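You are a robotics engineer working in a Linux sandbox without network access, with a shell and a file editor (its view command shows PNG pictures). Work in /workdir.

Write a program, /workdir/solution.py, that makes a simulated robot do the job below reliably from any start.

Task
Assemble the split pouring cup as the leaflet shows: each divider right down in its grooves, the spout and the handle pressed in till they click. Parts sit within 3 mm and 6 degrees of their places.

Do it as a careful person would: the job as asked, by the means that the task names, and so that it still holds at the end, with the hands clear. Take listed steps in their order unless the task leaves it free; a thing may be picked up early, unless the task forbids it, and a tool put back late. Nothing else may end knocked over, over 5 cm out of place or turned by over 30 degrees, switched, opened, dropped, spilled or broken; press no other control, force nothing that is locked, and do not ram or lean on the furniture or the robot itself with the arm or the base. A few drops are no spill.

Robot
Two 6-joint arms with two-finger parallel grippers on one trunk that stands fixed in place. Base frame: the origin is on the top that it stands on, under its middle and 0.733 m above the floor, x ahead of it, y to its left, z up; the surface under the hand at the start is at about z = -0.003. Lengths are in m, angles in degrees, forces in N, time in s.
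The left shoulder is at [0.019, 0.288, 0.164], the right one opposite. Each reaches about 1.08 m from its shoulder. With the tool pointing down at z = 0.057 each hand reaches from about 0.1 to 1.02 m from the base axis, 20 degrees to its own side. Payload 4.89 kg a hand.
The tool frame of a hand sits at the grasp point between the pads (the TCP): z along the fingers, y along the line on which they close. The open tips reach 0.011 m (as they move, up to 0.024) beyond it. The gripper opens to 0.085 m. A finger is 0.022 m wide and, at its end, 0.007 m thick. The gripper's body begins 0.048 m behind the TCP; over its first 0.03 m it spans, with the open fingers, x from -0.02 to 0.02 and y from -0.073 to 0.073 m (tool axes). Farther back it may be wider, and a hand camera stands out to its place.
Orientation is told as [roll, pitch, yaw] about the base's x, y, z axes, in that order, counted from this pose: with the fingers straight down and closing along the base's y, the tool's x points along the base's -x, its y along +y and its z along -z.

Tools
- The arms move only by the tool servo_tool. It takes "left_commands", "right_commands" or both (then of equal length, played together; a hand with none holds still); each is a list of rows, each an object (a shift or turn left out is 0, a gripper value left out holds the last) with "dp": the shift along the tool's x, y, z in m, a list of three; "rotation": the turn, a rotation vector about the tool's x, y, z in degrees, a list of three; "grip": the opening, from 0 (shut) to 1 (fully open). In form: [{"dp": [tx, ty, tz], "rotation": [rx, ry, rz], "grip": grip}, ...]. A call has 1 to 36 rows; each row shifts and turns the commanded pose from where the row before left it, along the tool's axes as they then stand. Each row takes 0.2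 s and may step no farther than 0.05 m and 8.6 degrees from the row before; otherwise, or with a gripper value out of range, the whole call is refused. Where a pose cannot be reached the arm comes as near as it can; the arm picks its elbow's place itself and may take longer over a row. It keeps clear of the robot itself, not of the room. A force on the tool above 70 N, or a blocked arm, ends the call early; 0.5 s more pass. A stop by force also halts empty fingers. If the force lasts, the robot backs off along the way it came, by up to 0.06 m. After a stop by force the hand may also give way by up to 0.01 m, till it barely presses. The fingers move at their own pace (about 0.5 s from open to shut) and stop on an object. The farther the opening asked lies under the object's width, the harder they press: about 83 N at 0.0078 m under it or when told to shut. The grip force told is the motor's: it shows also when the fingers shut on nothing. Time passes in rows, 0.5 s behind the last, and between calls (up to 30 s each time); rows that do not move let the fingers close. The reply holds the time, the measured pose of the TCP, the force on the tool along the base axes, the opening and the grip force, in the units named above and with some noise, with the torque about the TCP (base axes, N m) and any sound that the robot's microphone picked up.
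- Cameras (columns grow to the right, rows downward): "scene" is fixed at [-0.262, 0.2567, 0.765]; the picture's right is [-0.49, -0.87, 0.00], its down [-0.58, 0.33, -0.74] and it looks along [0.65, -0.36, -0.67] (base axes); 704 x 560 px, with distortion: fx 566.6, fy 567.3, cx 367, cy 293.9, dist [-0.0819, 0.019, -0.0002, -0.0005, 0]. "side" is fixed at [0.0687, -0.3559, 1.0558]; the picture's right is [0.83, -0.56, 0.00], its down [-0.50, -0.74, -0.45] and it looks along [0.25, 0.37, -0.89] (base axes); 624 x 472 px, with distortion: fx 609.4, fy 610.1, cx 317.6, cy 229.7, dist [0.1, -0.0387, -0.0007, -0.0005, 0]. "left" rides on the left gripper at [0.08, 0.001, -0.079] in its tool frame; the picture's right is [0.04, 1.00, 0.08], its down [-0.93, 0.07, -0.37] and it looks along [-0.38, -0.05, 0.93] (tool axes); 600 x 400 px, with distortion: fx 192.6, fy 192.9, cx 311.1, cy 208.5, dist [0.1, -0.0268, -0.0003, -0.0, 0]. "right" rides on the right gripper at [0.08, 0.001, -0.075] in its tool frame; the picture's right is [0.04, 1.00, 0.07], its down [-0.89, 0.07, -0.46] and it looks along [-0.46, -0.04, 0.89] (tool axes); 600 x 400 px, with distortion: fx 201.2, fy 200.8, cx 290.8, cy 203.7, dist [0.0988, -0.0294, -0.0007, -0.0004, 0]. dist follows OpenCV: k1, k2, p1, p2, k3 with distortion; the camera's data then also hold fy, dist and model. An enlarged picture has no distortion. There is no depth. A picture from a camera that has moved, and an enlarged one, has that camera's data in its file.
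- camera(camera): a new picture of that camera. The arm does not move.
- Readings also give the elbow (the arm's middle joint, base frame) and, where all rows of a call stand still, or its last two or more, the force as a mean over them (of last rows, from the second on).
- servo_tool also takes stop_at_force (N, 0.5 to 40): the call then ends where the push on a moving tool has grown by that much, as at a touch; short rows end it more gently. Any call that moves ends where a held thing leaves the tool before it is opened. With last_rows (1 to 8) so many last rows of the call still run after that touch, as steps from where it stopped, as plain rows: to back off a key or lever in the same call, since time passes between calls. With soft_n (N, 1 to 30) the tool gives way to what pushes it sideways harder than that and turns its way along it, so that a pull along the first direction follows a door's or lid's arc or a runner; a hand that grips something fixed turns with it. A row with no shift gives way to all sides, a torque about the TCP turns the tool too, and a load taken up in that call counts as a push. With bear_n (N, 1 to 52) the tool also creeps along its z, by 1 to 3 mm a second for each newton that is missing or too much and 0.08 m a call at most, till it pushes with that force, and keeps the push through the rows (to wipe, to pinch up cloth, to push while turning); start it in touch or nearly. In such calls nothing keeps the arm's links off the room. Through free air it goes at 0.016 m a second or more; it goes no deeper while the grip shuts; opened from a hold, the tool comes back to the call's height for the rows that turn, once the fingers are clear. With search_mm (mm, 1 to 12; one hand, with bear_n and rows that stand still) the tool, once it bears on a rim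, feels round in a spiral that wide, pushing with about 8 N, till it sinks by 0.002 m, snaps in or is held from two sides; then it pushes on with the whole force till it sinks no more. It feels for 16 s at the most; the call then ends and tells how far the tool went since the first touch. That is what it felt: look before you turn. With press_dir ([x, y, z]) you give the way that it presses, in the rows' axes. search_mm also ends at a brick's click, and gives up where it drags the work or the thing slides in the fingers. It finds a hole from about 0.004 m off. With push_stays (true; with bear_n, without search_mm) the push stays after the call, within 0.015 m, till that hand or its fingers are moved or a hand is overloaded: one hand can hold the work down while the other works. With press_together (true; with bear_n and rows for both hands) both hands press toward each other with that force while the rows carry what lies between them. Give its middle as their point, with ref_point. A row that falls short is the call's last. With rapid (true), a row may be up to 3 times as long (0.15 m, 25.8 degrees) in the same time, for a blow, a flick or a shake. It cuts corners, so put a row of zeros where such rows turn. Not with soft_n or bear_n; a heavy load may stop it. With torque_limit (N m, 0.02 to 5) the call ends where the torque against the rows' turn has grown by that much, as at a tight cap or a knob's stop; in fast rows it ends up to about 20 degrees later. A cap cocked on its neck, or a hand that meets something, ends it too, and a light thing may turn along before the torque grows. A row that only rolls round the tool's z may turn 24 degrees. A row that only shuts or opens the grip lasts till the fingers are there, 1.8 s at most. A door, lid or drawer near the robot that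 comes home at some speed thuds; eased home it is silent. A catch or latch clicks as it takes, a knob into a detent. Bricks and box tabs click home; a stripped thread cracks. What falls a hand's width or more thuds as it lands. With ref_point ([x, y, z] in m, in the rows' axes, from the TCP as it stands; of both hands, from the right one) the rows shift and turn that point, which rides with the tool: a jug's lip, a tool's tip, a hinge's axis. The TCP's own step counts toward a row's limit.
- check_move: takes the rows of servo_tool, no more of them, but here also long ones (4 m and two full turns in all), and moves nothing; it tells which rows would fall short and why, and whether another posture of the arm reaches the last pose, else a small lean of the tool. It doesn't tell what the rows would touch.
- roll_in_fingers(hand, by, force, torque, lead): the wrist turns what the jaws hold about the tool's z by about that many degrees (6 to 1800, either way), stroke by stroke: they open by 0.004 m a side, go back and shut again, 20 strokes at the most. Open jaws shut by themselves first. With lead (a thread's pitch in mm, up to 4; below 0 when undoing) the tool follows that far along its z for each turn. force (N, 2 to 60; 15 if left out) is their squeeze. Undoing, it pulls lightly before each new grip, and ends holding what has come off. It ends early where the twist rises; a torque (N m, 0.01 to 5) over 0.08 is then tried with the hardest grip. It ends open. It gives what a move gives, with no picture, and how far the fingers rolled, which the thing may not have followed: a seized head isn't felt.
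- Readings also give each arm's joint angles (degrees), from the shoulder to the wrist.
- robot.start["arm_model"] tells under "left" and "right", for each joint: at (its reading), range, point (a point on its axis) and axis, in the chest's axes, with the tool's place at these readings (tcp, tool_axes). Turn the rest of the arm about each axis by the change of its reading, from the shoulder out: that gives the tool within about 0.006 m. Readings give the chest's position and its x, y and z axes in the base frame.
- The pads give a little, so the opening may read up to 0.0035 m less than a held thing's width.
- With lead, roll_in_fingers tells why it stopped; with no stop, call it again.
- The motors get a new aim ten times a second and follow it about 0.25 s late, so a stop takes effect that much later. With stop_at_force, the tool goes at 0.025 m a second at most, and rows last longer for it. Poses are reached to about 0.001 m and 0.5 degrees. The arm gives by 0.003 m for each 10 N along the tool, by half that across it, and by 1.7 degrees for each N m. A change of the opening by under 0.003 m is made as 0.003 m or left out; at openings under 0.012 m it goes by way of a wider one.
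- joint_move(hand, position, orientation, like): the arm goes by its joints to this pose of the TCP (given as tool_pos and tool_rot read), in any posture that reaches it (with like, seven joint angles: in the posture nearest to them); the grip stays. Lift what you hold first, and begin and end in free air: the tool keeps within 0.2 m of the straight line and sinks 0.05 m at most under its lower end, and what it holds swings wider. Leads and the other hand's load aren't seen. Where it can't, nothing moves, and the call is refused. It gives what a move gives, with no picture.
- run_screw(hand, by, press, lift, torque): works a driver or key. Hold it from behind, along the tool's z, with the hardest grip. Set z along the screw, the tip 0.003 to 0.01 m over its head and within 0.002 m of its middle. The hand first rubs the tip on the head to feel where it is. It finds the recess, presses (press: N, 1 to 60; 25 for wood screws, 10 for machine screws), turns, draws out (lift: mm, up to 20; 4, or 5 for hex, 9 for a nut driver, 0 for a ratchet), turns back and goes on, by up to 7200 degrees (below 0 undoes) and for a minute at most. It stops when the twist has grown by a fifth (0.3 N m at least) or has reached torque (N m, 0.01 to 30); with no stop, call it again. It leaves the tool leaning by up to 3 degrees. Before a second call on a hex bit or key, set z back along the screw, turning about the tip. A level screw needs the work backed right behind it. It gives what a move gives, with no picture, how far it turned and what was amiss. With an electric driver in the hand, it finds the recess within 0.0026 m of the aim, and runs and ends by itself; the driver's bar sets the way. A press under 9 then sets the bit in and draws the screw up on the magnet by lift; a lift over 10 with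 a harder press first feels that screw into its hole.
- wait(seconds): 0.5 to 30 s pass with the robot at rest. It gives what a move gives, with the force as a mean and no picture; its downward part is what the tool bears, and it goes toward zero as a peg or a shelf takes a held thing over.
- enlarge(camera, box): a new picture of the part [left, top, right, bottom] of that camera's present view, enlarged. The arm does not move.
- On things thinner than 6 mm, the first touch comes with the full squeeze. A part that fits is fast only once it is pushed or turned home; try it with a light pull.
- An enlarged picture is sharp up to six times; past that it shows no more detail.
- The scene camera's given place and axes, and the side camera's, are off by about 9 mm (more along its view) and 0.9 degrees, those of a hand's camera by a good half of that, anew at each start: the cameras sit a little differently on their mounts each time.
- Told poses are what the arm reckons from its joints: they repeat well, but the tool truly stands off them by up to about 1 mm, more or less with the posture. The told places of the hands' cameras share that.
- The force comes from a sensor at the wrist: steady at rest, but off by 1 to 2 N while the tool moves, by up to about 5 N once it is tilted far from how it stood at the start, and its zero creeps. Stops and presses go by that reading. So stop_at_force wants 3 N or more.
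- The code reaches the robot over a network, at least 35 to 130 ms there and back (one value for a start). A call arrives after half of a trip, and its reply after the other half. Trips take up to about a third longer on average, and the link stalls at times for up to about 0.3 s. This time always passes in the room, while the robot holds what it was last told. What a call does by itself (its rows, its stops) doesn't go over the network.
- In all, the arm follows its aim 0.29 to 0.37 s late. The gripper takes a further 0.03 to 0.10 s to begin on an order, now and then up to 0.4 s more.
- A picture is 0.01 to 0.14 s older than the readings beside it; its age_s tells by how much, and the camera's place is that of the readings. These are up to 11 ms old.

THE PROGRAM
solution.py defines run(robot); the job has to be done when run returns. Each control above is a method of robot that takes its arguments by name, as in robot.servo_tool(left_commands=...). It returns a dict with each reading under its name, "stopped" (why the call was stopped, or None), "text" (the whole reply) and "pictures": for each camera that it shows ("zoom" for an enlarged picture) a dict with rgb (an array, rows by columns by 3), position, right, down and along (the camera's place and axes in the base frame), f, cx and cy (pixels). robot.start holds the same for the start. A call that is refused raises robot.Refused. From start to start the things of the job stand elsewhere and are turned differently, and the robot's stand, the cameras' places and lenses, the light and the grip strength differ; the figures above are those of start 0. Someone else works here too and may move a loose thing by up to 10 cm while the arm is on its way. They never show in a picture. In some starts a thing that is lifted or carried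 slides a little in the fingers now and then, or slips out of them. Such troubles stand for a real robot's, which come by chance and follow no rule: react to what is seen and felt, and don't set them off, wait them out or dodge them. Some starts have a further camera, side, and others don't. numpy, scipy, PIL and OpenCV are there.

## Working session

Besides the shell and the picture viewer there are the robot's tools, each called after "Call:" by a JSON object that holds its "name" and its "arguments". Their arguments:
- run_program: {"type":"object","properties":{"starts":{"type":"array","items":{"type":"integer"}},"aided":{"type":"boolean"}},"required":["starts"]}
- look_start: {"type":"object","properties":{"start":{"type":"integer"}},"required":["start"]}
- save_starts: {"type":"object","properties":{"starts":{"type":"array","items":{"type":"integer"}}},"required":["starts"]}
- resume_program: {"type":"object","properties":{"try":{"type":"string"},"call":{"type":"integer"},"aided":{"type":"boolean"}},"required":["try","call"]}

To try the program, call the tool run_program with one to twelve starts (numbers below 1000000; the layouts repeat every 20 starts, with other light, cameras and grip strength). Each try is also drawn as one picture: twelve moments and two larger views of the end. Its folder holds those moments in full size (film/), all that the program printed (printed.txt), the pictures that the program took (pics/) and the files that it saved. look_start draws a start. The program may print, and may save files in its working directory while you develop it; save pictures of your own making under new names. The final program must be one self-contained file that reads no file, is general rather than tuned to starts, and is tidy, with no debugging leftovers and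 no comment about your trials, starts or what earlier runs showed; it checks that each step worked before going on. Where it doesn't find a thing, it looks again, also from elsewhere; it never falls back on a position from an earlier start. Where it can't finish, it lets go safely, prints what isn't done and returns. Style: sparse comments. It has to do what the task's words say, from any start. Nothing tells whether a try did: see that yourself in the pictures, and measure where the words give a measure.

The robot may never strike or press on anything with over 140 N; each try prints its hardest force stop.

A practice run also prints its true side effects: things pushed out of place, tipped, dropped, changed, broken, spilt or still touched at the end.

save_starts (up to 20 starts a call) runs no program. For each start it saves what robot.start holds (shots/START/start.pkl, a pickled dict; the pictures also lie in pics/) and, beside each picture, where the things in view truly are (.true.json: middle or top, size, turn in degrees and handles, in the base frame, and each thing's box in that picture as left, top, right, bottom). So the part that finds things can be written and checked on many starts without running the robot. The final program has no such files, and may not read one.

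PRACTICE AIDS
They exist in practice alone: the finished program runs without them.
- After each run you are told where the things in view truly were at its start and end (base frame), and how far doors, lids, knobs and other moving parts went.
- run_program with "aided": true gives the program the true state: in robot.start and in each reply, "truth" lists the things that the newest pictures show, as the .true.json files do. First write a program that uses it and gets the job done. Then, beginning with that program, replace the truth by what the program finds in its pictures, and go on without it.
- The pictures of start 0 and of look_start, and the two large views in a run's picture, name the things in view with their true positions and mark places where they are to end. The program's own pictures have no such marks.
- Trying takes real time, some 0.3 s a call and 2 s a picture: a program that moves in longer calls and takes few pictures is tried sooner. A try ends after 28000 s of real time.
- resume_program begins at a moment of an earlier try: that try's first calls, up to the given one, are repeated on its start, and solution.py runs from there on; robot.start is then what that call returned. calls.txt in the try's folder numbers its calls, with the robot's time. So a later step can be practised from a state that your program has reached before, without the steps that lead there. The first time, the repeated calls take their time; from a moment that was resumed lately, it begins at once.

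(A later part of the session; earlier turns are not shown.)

Call:
{"name": "run_program", "arguments": {"starts": [35,3,57,0]}}

```text
start 35: the program ran to its end; ended at 569 s after 382 calls; force stops 0; side effects: none; picture: runs/012_start35/film.png
truly, at the start (base frame, m): wide divider middle [0.25, -0.151, 0.056], turned -104.0 degrees; medium divider middle [0.343, 0.235, 0.056], turned -104.0 degrees; medium divider middle [0.235, -0.216, 0.056], turned -104.0 degrees; narrow divider middle [0.266, -0.085, 0.056], turned -104.0 degrees; narrow divider middle [0.359, 0.301, 0.056], turned -104.0 degrees; cup spout middle [0.154, -0.095, 0.044], turned -144.0 degrees; cup handle middle [0.237, 0.308, 0.048], turned -179.0 degrees; split cup leaflet middle [0.53, 0.022, 0.123], turned -104.0 degrees; split pouring cup middle [0.305, 0.076, 0.045], turned 166.0 degrees
truly, at the end (base frame, m): wide divider middle [0.306, 0.075, 0.056], turned 166.0 degrees; medium divider middle [0.29, 0.079, 0.056], turned 167.0 degrees; medium divider middle [0.321, 0.071, 0.056], turned 166.0 degrees; narrow divider middle [0.274, 0.083, 0.056], turned 167.0 degrees; narrow divider middle [0.336, 0.068, 0.056], turned 166.0 degrees; cup spout middle [0.289, 0.006, 0.079], turned 166.0 degrees; cup handle middle [0.112, 0.122, 0.01], turned 76.0 degrees; split pouring cup middle [0.305, 0.076, 0.045], turned 166.0 degrees; split cup work board middle [0.277, 0.083, 0.03], turned -104.0 degrees; split cup leaflet middle [0.53, 0.022, 0.123], turned -104.0 degrees
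spout: an arm fell short of its aim
handle: the handle doesn't go in
Stopped: stopped in row 15 (right hand): the held thing left the tool; the commanded pose is now the measured one.

start 3: the program ran to its end; ended at 526 s after 368 calls; force stops 0; side effects: none; picture: runs/012_start3/film.png
truly, at the start (base frame, m): wide divider middle [0.367, -0.258, 0.06], turned -94.0 degrees; medium divider middle [0.394, 0.12, 0.06], turned -94.0 degrees; medium divider middle [0.362, -0.323, 0.06], turned -94.0 degrees; narrow divider middle [0.371, -0.193, 0.06], turned -94.0 degrees; narrow divider middle [0.399, 0.185, 0.06], turned -94.0 degrees; cup spout middle [0.261, -0.212, 0.049], turned 46.0 degrees; cup handle middle [0.282, 0.173, 0.053], turned -169.0 degrees; split cup leaflet middle [0.614, -0.052, 0.131], turned -94.0 degrees; split pouring cup middle [0.383, -0.035, 0.05], turned 176.0 degrees; split cup work board middle [0.355, -0.033, 0.036], turned -94.0 degrees
truly, at the end (base frame, m): wide divider middle [0.384, -0.036, 0.06], turned -3.0 degrees; medium divider middle [0.368, -0.035, 0.06], turned 177.0 degrees; medium divider middle [0.398, -0.036, 0.06], turned -3.0 degrees; narrow divider middle [0.414, -0.037, 0.06], turned -3.0 degrees; narrow divider middle [0.353, -0.034, 0.06], turned 177.0 degrees; cup spout middle [0.255, -0.026, 0.022], turned 86.0 degrees; cup handle middle [0.282, 0.173, 0.053], turned -169.0 degrees; split pouring cup middle [0.383, -0.035, 0.05], turned 177.0 degrees; split cup work board middle [0.355, -0.034, 0.036], turned -94.0 degrees; split cup leaflet middle [0.614, -0.052, 0.131], turned -94.0 degrees
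wide divider: stopped in row 5 (right hand): the held thing left the tool; the commanded pose is now the measured one
medium divider: stopped in row 4 (right hand): the held thing left the tool; the commanded pose is now the measured one
spout: an arm fell short of its aim
Stopped: the spout can't be gripped where it lies.

start 57: the program ran to its end; ended at 524 s after 373 calls; force stops 0; side effects: none; picture: runs/012_start57/film.png
truly, at the start (base frame, m): wide divider middle [0.355, -0.181, 0.064], turned -99.0 degrees; medium divider middle [0.416, 0.22, 0.064], turned -99.0 degrees; medium divider middle [0.345, -0.25, 0.064], turned -99.0 degrees; narrow divider middle [0.366, -0.113, 0.064], turned -99.0 degrees; narrow divider middle [0.426, 0.288, 0.064], turned -99.0 degrees; cup spout middle [0.253, -0.133, 0.051], turned -139.0 degrees; cup handle middle [0.301, 0.285, 0.055], turned -174.0 degrees; split cup leaflet middle [0.63, 0.004, 0.129], turned -99.0 degrees; split pouring cup middle [0.391, 0.055, 0.052], turned 171.0 degrees; split cup work board middle [0.362, 0.059, 0.037], turned -99.0 degrees
truly, at the end (base frame, m): wide divider middle [0.391, 0.055, 0.064], turned -12.0 degrees; medium divider middle [0.408, 0.051, 0.064], turned 168.0 degrees; medium divider middle [0.375, 0.057, 0.064], turned -12.0 degrees; narrow divider middle [0.359, 0.061, 0.064], turned -12.0 degrees; narrow divider middle [0.423, 0.047, 0.064], turned 168.0 degrees; cup spout middle [0.377, -0.018, 0.087], turned 168.0 degrees; cup handle middle [0.407, 0.131, 0.066], turned 170.0 degrees
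narrow divider: stopped in row 6 (right hand): the held thing left the tool; the commanded pose is now the measured one
The cup is assembled.

start 0: the program ran to its end; ended at 515 s after 357 calls; force stops 0; side effects: none; picture: runs/012_start0/film.png
truly, at the start (base frame, m): wide divider middle [0.382, -0.267, 0.06], turned -75.0 degrees; medium divider middle [0.285, 0.105, 0.06], turned -75.0 degrees; medium divider middle [0.399, -0.331, 0.06], turned -75.0 degrees; narrow divider middle [0.365, -0.204, 0.06], turned -75.0 degrees; narrow divider middle [0.268, 0.169, 0.06], turned -75.0 degrees; cup spout middle [0.274, -0.264, 0.048], turned -115.0 degrees; cup handle middle [0.16, 0.119, 0.052], turned -150.0 degrees; split cup leaflet middle [0.549, 0.01, 0.129], turned -75.0 degrees; split pouring cup middle [0.325, -0.048, 0.049], turned -165.0 degrees
truly, at the end (base frame, m): wide divider middle [0.324, -0.048, 0.06], turned 16.0 degrees; medium divider middle [0.34, -0.043, 0.06], turned 16.0 degrees; medium divider middle [0.309, -0.051, 0.06], turned 16.0 degrees; narrow divider middle [0.294, -0.056, 0.06], turned 16.0 degrees; narrow divider middle [0.354, -0.039, 0.06], turned 16.0 degrees; cup spout middle [0.344, -0.115, 0.082], turned -164.0 degrees; cup handle middle [0.304, 0.023, 0.062], turned -163.0 degrees
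narrow divider: stopped in row 7 (right hand): the held thing left the tool; the commanded pose is now the measured one
The cup is assembled.
```

```bash
cd /workdir && ls && wc -l src/*.py && cat src/p1_base.py src/p2_shapes.py
```

```text
__pycache__
ba1.py
base.py
cal9.npy
ex1.py
ex2.py
ex3.py
ex4.py
ex5.py
ex6.py
ex7.py
fits.pkl
fitshape.py
geo.py
last.py
lf.py
m1.py
m2.py
m3.py
mk.sh
mont.py
off.py
old_p5.py
old_p6.py
pics
rec.py
room.py
room2.py
runs
shots
show.py
solution.py
src
start0
t1.py
t2.py
t3.py
t4.py
t5.py
tl.py
v
   34 src/dev.py
    3 src/devrun.py
   93 src/p1_base.py
  176 src/p2_shapes.py
  194 src/p3_view.py
  149 src/p4_parts.py
  169 src/p5_robot.py
  470 src/p6_job.py
 1288 total
"""Assembles the split pouring cup.

Lengths are in mm and angles in degrees. A pose is a 4 x 4 matrix, in the base frame unless named otherwise.
"""
import copy
import itertools
from collections import namedtuple
from functools import cached_property, lru_cache

import cv2
import numpy as np
from numpy.linalg import inv, norm
from scipy.ndimage import label, map_coordinates
from scipy.optimize import least_squares, minimize
from scipy.spatial import ConvexHull
from scipy.spatial.transform import Rotation

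X, Y, Z = np.eye(3)
DOWN = np.diag([-1.0, 1.0, -1.0, 1.0])


class Trouble(Exception):
    """A step didn't work; it may be tried again."""


class CupMoved(Trouble):
    pass


class Lost(Exception):
    """The job can't go on."""


Find = namedtuple("Find", "frame floor views")
Hold = namedtuple("Hold", "kind held")


def cheapest(options):
    return sorted(options, key=lambda option: option[0])


# ---------------------------------------------------------------- poses

def pose(at=(0, 0, 0), turn=(0, 0, 0)):
    result = np.eye(4)
    result[:3, :3] = cv2.Rodrigues(np.radians(np.asarray(turn, float)))[0]
    result[:3, 3] = at
    return result


def place(frame, points):
    return np.asarray(points, float) @ frame[:3, :3].T + frame[:3, 3]


def from_axes(at, y, z):
    result = pose(at)
    result[:3, :3] = np.stack([np.cross(y, z), y, z], 1)
    return result


def height(frame):
    return frame[2, 3]


def turn_of(frame):
    return Rotation.from_matrix(frame[:3, :3]).as_rotvec(degrees=True)


def unit(vectors):
    return vectors / np.maximum(norm(vectors, axis=-1, keepdims=True), 1e-9)


def heading(vector):
    return np.degrees(np.arctan2(vector[1], vector[0]))


def toward(yaw):
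    yaw = np.radians(yaw)
    return np.stack([np.cos(yaw), np.sin(yaw), 0 * yaw], -1)


def angle_between(a, b):
    return np.degrees(np.arccos(np.clip(unit(a) @ unit(b), -1, 1)))


def wrap(angle):
    return (angle + 180) % 360 - 180


def tool_pose(at, yaw, pitch=0):
    return pose(at, yaw * Z) @ pose(turn=pitch * Y) @ DOWN


# ---------------------------------------------------------------- shapes
# A shape is a list of convex pieces at nominal size; the kit's scale is measured on the cup.
# The cup's frame lies in the middle of its rim, with y toward the handle's socket.

RIM_OUT, RIM_IN, CUP_HEIGHT, CUP_DEPTH = 50.25, 47.45, 76.0, 72.2
SOCKET_DROP, SOCKET_END, SOCKET_HOLE, SPOUT_SOCKET, HANDLE_SOCKET = 3.6, 66.0, 58.15, 12.35, 10.4
GROOVE_PITCH, TAB_TOP, PEG_LENGTH, BOARD_THICKNESS, STAND_HEIGHT = 15.7, 90.3, 19.0, 15.0, 28.0


def box(xs, ys, zs):
    return np.stack(np.meshgrid(xs, ys, zs, indexing="ij"), -1).reshape(-1, 3).astype(float)


def loft(*levels):
    """The hull of centred rectangles, each given as (half length, half width, height)."""
    return np.vstack([box((-x, x), (-y, y), z) for x, y, z in levels])


def rounded_box(xs, ys, zs, cut=1.65):
    spans = np.array([xs, ys, zs], float)
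    return np.vstack([box(*(spans + np.outer(1 - axis, (cut, -cut)))) for axis in (X, Y, Z)])


def placed(frame, shape):
    return [place(frame, piece) for piece in shape]


def filled(shape, spacing):
    """Points all through the shape."""
    points = []
    for piece in shape:
        grid = box(*(np.linspace(a, b, int((b - a) / spacing) + 2) for a, b in zip(piece.min(0), piece.max(0))))
        faces = ConvexHull(piece).equations
        points += [piece, grid[(grid @ faces[:, :3].T + faces[:, 3]).max(1) < 0.1]]
    return np.vstack(points)


def cup_edges():
    """Points on the outline of the cup's bright top faces, and the way into the face from each."""
    ring = toward(np.arange(0, 360, 3.0))
    free = ring[np.abs(ring[:, 0]) > 0.28]
    points, inward = [RIM_OUT * free, RIM_IN * ring], [-free, ring]
    for side, half in ((-1, SPOUT_SOCKET), (1, HANDLE_SOCKET)):
        along = side * np.linspace(53, SOCKET_END - 1, 10)
        for xs, ys, way in ((np.linspace(1 - half, half - 1, 10), side * SOCKET_END, -side * Y),
                            (half, along, -X), (-half, along, X)):
            points.append(box(xs, ys, -SOCKET_DROP))
            inward.append(np.tile(way, (10, 1)))
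    return np.vstack(points), np.vstack(inward)


CUP_POINTS, CUP_INWARD = cup_edges()
CUP_SHAPE = [np.vstack([RIM_OUT * toward(np.arange(0, 360, 15)) - drop * Z for drop in (0, CUP_HEIGHT)]),
             box((-SPOUT_SOCKET, SPOUT_SOCKET), (-SOCKET_END, SOCKET_END), (-28, -SOCKET_DROP))]


def tip_reach(opening):
    """How far the finger tips stand beyond the TCP."""
    return np.interp(opening, (0, 15, 38, 50, 65, 75, 85), (24, 24, 23, 21.5, 18.3, 15.2, 11))


def gripper_shape(opening):
    gap, tip = opening / 2, tip_reach(opening)
    pad = box((-11, 11), (gap, gap + 7.5), (tip - 38, tip))
    back = box((-7.5, 7.5), (gap + 7, gap + 14), (tip - 38, tip - 7))
    knuckle = np.vstack([box((-14, 14), (gap, gap + 17), tip - 38), box((-20, 20), (gap, gap + 36), tip - 54)])
    link = np.vstack([box((-20, 20), (gap, gap + 36), tip - 54), box((-20, 20), (gap / 2, 52 + gap / 2), -60)])
    body, camera = box((-38, 38), (-45, 45), (-290, -60)), box((38, 108), (-30, 30), (-110, -60))
    return [piece * (1, side, 1) for side in (-1, 1) for piece in (pad, back, knuckle, link)] + [body, camera]


@lru_cache
def gripper_points(opening):
    shape = gripper_shape(opening)
    return np.vstack([filled(shape[:-2], 6), filled(shape[-2:], 20)])


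def clashes(points, width, opening, margin):
    """How many of these points, in the tool's frame, the gripper meets as it closes from opening to width."""
    met = np.zeros(len(points), bool)
    for shut, wide in zip(gripper_shape(width + 2 * margin + 1), gripper_shape(opening)):
        swept = np.vstack([shut, wide])
        met |= ((points > swept.min(0) - margin) & (points < swept.max(0) + margin)).all(1)
    return met.sum()


# ---------------------------------------------------------------- the kit

Colour = namedtuple("Colour", "hues channels vivid")
YELLOW, BLUE = Colour((24, 90), "gb", (0.34, 0.6)), Colour((200, 270), "br", (0.25, 0.25))
RED, GREEN = Colour((-50, 28), "rg", (0.44, 0.55)), Colour((110, 199), "gr", (0.25, 0.25))

# A place to pinch a part: the fingers close along across, come along way, and reach past the point by a depth.
Pinch = namedtuple("Pinch", "point across way width depths leans")


class Grip:
    """One way to hold a part, as the tool's pose in the part's frame."""

    def __init__(self, pinch, scale, depth, lean, roll):
        self.width = scale * pinch.width
        self.opening = min(self.width + (10 if self.width > 50 else 20), 85)
        self.cost = 4 * (pinch.depths[0] - depth) + 15 * abs(lean) / max(*pinch.leans, 1)
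        frame = from_axes(scale * np.array(pinch.point), pinch.across, pinch.way)
        self.tool = frame @ pose(turn=lean * Y) @ pose((depth - tip_reach(self.width)) * Z, roll * Z)


class Kind:
    """A kind of part. It goes in along its -z, held by the first pinch; the others serve to pick it up."""

    def __init__(self, name, scale, shape, colour, pinches, depth, crown):
        self.name, self.colour, self.vivid = name, colour, colour and colour.vivid[0]
        self.is_divider = "divider" in name
        self.depth, self.crown = scale * depth, scale * np.array(crown)
        self.shape = [scale * piece for piece in shape]
        self.corners, self.points = np.vstack(self.shape), filled(self.shape, 4)
        self.middle = (self.corners.min(0) + self.corners.max(0)) / 2
        grips = [[Grip(pinch, scale, *way) for way in itertools.product(pinch.depths, pinch.leans, (0, 180))]
                 for pinch in pinches]
        self.grips = grips[0]
        self.spare_grips = [grip for grip in itertools.chain(*grips[1:])
                            if not clashes(place(inv(grip.tool), self.points), grip.width, grip.opening, 0.5)]

    def nudge(self, x):
        return pose(self.middle + x[:3], x[3:]) @ pose(-self.middle)


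def divider(name, scale, width, colour):
    half = width / 2
    shape = [loft((half - 3, 0.5, 0), (half, 1.2, 3.3), (half, 1.2, CUP_DEPTH)),
             loft((15.1, 1.2, CUP_DEPTH - 1), (13.2, 1.2, TAB_TOP - 2.8), (10.8, 1.2, TAB_TOP))]
    leans = (-50, -25, 0, 25, 50)
    pinches = [Pinch((0, 0, 85), Y, -Z, 2.4, (5.2,), (-15, 0, 15)), Pinch((0, 0, 6), Y, Z, 2.4, (9,), leans)]
    for side in (-1, 1):
        pinches.append(Pinch((side * (half - 6), 0, 30), Y, -side * X, 2.4, (9,), leans))
        pinches += [Pinch((x, 0, CUP_DEPTH / 2), Z, side * Y, CUP_DEPTH, (7, 1.2), (-20, 0, 20)) for x in (-30, 30)]
        if width < 72:
            pinches += [Pinch((0, 0, z), X, side * Y, width, (7, 1.2), (-20, 0, 20)) for z in (16, 36, 56)]
    return Kind(f"{name} divider", scale, shape, colour, pinches, CUP_DEPTH, (0, 0, TAB_TOP))


def peg(half):
    return loft((1.5, half - 1.3, -PEG_LENGTH), (2.8, half, 2.5 - PEG_LENGTH), (2.8, half, 1))


def spout(scale):
    rear, knee, nose = (-7, 18.95, 17), (11.45, 18.95, 17), (32.1, 7.6, 7.5)
    floor = np.vstack([box(x, (-y, y), (0, 3.65)) for x, y, _ in (rear, knee, nose)])
    walls = [np.vstack([box(x, (side * y, side * (y - 2.8)), (1, z)) for x, y, z in ends])
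             for side in (-1, 1) for ends in ((rear, knee), (knee, nose))]
    pinches = [Pinch((2, 0, 10.5), Y, -Z, 37.9, (6,), (-15, 0, 15))]
    pinches += [Pinch((0, 0, -14), across, Z, width, (5, 2), range(-90, 91, 15))
                for across, width in ((X, 5.6), (Y, 15.1))]
    return Kind("spout", scale, [peg(7.55), floor] + walls, GREEN, pinches, PEG_LENGTH, (2, 0, 3.65))


def handle(scale):
    shape = [peg(5.75), rounded_box((-5.35, 39.6), (-7.45, 7.45), (0, 12)),
             rounded_box((28.6, 39.6), (-7.45, 7.45), (-54.85, 12))]
    pinches = [Pinch((10, 0, 6.5), Y, -Z, 14.9, (4.5,), (-15, 0, 15))]
    pinches += [Pinch((34.1, 0, z), across, Z, width, (5, 2), range(-135, 136, 15))
                for across, width in ((X, 11), (Y, 14.9)) for z in (-30, -46)]
    return Kind("handle", scale, shape, None, pinches, PEG_LENGTH, (2, 0, 12))


def leaflet_steps(scale):
    """The parts in the leaflet's order, each with its seat in the cup's frame."""
    steps = []
    for kind, grooves in ((divider("wide", scale, 94.3, YELLOW), (0,)),
                          (divider("medium", scale, 87.4, BLUE), (-1, 1)),
                          (divider("narrow", scale, 67.4, RED), (-2, 2))):
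        steps += [(kind, pose(scale * (groove * GROOVE_PITCH * X - CUP_DEPTH * Z), 90 * Z)) for groove in grooves]
    return steps + [(kind, pose(scale * (side * SOCKET_HOLE * Y - SOCKET_DROP * Z), side * 90 * Z))
                    for kind, side in ((spout(scale), -1), (handle(scale), 1))]
```

```bash
cd /workdir && cat src/p5_robot.py src/dev.py src/devrun.py
```

```text
# ---------------------------------------------------------------- the robot

UPPER_ARM, FOREARM, WRIST_ASIDE, WRIST_AHEAD, WRIST_TO_TCP = 425.0, 392.0, 133.3, 100.0, 242.4


class Hand:
    def __init__(self, rig, name, side):
        self.rig, self.name, self.side = rig, name, side
        self.offset, self.camera_error, self.white = np.zeros(3), np.eye(4), np.ones(3)
        self.base = 1000 * np.add(rig.robot.start["arm_model"][name]["point"][0], rig.readings["chest position"])
        self.lens = rig.robot.camera(camera=name)["pictures"][name]
        self.mount = inv(self.told) @ camera_pose(self.lens)
        self.aim, self.holding = self.told, None

    def reading(self, what):
        return np.array(self.rig.readings[f"{self.name}_{what}"], float)

    @property
    def told(self):
        frame = pose(1000 * self.reading("tool_pos"))
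        frame[:3, :3] = Rotation.from_euler("xyz", self.reading("tool_rot"), degrees=True).as_matrix()
        return frame @ DOWN

    @property
    def pose(self):
        return pose(self.offset) @ self.told

    @property
    def opening(self):
        return 1000 * float(self.reading("gripper_width"))

    @property
    def force(self):
        return self.reading("force")

    @property
    def pieces(self):
        return placed(self.pose, gripper_shape(self.opening))

    def elbow(self, tool):
        """Where the elbow stands from the arm's base at this tool pose; None if that is out of easy reach."""
        way = place(tool, -WRIST_TO_TCP * Z) - self.base
        ahead = toward(heading(way) + self.side * np.degrees(np.arcsin(min(WRIST_ASIDE / norm(way[:2]), 1))))
        way -= WRIST_AHEAD * unit(np.cross(tool[:3, 2], np.cross(Z, ahead)))
        span = np.hypot(way @ ahead, way[2])
        if not 230 < span < UPPER_ARM + FOREARM - 25:
            return None
        rise = np.arctan2(way[2], way @ ahead) + np.arccos(
            (UPPER_ARM ** 2 + span ** 2 - FOREARM ** 2) / (2 * UPPER_ARM * span))
        return UPPER_ARM * (np.cos(rise) * ahead + np.sin(rise) * Z)

    def yaw_and_lean(self, frame):
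        """Splits a tool pose into a yaw within the wrist's range and the lean that follows it."""
        upright = frame @ DOWN
        yaw = heading((upright[0, 0] + upright[1, 1], upright[1, 0] - upright[0, 1]))
        yaw = wrap(yaw + 40 * self.side) - 40 * self.side
        return yaw, turn_of(pose(turn=-yaw * Z) @ upright)

    def route(self, goals, step):
        """The told poses, one a row, that lead through the goals."""
        route = [self.aim]
        for goal in goals:
            start, goal = route[-1], pose(-self.offset) @ goal
            (yaw0, lean0), (yaw1, lean1) = self.yaw_and_lean(start), self.yaw_and_lean(goal)
            way = goal[:3, 3] - start[:3, 3]
            for count in itertools.count(int(max(norm(way) / step, abs(yaw1 - yaw0) / 8.4)) + 1):
                leg = [pose(start[:3, 3] + t * way, (yaw0 + t * (yaw1 - yaw0)) * Z)
                       @ pose(turn=lean0 + t * (lean1 - lean0)) @ DOWN for t in np.linspace(0, 1, count + 1)]
                if all(norm(turn_of(inv(a) @ b)) < 8.5 for a, b in zip(leg, leg[1:])):
                    break
            route += leg[1:]
        return route

    def move(self, *goals, **options):
        return self.rig.move({self: goals}, **options)

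    def settle(self, goal):
        """Goes to the goal and works off what the arm falls short of it."""
        self.move(goal, step=15)
        for _ in range(3):
            error = inv(self.aim) @ self.told
            if norm(error[:3, 3]) < 0.7 and norm(turn_of(error)) < 0.3:
                return
            self.aim = self.aim @ pose(0.7 * error[:3, 3], 0.7 * turn_of(error))
            self.move(goal)

    def grip(self, opening):
        self.rig.servo(**{f"{self.name}_commands": [{"grip": float(np.clip(opening / 85, 0, 1))}, {}, {}]})

    def looking_from(self, point, yaw, pitch=0):
        """The tool pose that puts the camera at this point."""
        frame = tool_pose(point, yaw, pitch)
        return frame @ pose(-self.mount[:3, 3])

    def look(self, points=None, margin=0):
        """An enlarged view of the points with a margin round them, or the camera's whole view."""
        size = np.array(np.shape(self.lens["rgb"])[1::-1])
        low, high = np.zeros(2), size
        if points is not None:
            local = place(inv(self.pose @ self.mount @ self.camera_error), points)
            local = np.vstack([local + margin * way for way in (X, -X, Y, -Y)])
            flat = np.clip(local[:, :2] / np.maximum(local[:, 2:], 20), -1.6, 1.6)
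            square = np.minimum((flat ** 2).sum(1, keepdims=True), 3)
            k1, k2 = self.lens.get("dist", (0, 0))[:2]
            pixels = self.lens["f"] * flat * (1 + k1 * square + k2 * square ** 2) + (self.lens["cx"], self.lens["cy"])
            low = np.clip(pixels.min(0), 0, size - 60)
            high = np.clip(pixels.max(0), low + 60, size)
        reply = self.rig.robot.enlarge(camera=self.name, box=[int(v) for v in (*low, *high)])
        view = View(reply["pictures"]["zoom"], self)
        pieces = self.pieces[:-2] + self.rig.other(self).pieces
        return view.hiding([piece for piece in pieces if place(inv(view.pose), piece)[:, 2].min() > 10], 6)


def rows_along(route):
    steps = [inv(a) @ b for a, b in zip(route, route[1:])]
    return [{"dp": (step[:3, 3] / 1000).tolist(), "rotation": turn_of(step).tolist()} for step in steps]


class Rig:
    def __init__(self, robot):
        self.robot, self.readings, self.clicked = robot, robot.wait(seconds=0.5), False
        self.hands = Hand(self, "left", 1), Hand(self, "right", -1)

    def other(self, hand):
        return self.hands[hand is self.hands[0]]

    def servo(self, **arguments):
        self.readings = self.robot.servo_tool(**arguments)
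        self.clicked |= any(sound in str(self.readings.get("heard")) for sound in ("snap", "click"))
        return self.readings["stopped"]

    @staticmethod
    def routes(goals, step):
        routes = {hand: hand.route(way, step) for hand, way in goals.items()}
        count = max(len(route) for route in routes.values()) + 1
        return {hand: route + route[-1:] * (count - len(route)) for hand, route in routes.items()}, count

    def can_move(self, goals):
        routes, count = self.routes(goals, 45)
        picks = np.linspace(0, count - 1, min(count, 37)).round().astype(int)
        reply = self.robot.check_move(**{f"{hand.name}_commands": rows_along([route[i] for i in picks])
                                         for hand, route in routes.items()})
        return "fall short" not in reply["text"]

    def move(self, goals, step=45, opening=None, touch=None):
        """Takes each hand through its goals. With touch it feels its way, and tells whether it met that force."""
        routes, count = self.routes(goals, step)
        for first in range(0, count - 1, 36):
            arguments = {"stop_at_force": touch} if touch else {}
            for hand, route in routes.items():
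                leg = route[first:first + 37]
                arguments[f"{hand.name}_commands"] = rows = rows_along(leg)
                if opening is not None:
                    rows[0]["grip"] = float(np.clip(opening / 85, 0, 1))
            stopped = self.servo(**arguments)
            astray = False
            for hand, route in routes.items():
                hand.aim = route[first:first + 37][-1]
                error = inv(hand.aim) @ hand.told
                astray |= not touch and (norm(error[:3, 3]) > 6 or norm(turn_of(error)) > 3)
            if stopped or astray:
                for hand in routes:
                    hand.aim = hand.told
                if touch and "force" in stopped:
                    return True
                raise Trouble(stopped or "an arm fell short of its aim")
        return False


import pickle as _pickle, time as _time
np.set_printoptions(precision=2, suppress=True, linewidth=200, legacy='1.25')
_clock = [0]
def log(*a):
    with open('log.txt', 'a') as f:
        print(f'[{_clock[0]}]', *[round(float(x), 3) if isinstance(x, (float, np.floating)) else x for x in a], file=f)
class Recorder:
    def __init__(self, robot):
        self.robot, self.start, self.Refused = robot, robot.start, robot.Refused
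        self.file = open('record.pkl', 'wb'); self.dump('start', {}, dict(robot.start, pictures={}))
    def dump(self, name, kw, reply):
        reply = dict(reply, pictures={c: dict(p, rgb=cv2.imencode('.png', p['rgb'])[1]) for c, p in reply.get('pictures', {}).items()})
        _pickle.dump((name, kw, reply), self.file); self.file.flush()
    def __getattr__(self, name):
        def call(**kw):
            reply = getattr(self.robot, name)(**kw); _clock[0] += 1
            self.dump(name, kw, reply)
            extra = [l for l in reply['text'].split('\n') if not l.startswith(('left_', 'right_', 'left j', 'right j', 'chest', 'time_s', 'taken')) and 'cx and cy' not in l and 'in reach' not in l and 'as much as was asked' not in l and 'mean' not in l]
            if extra: log('   >>', reply.get('time_s'), extra)
            return reply
        return call
_fits = []
def _hand(h): return dict(offset=h.offset, camera_error=h.camera_error, mount=h.mount, name=h.name, side=h.side, white=h.white)
def dev_state(job):
    _pickle.dump(dict(cup=job.cup, scale=job.scale, yaw=job.yaw, board=job.board, hands={h.name: _hand(h) for h in job.hands}), open('cal.pkl', 'wb'))
def dev_fit(tag, views, kind, frame, shares, ref):
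    e = inv(ref) @ frame
    log(tag, kind.name, views[0].hand.name, np.array(shares), 'd', (place(e, kind.middle) - (0 if tag in ('find', 'pre') else kind.middle)).round(1), 'r', turn_of(e).round(1))
    _fits.append(dict(tag=tag, name=kind.name, frame=frame, ref=ref, shares=shares, calls=[v.call for v in views], hidden=[np.packbits(v.hidden > 0) for v in views]))
    _pickle.dump(_fits, open('fits.pkl', 'wb'))
_view_init = View.__init__
def _init(self, *a):
    _view_init(self, *a); self.call = _clock[0]
View.__init__ = _init
dev_robot = Recorder
def dev_steps(steps): return steps
def dev_drop(job, hand): pass
```

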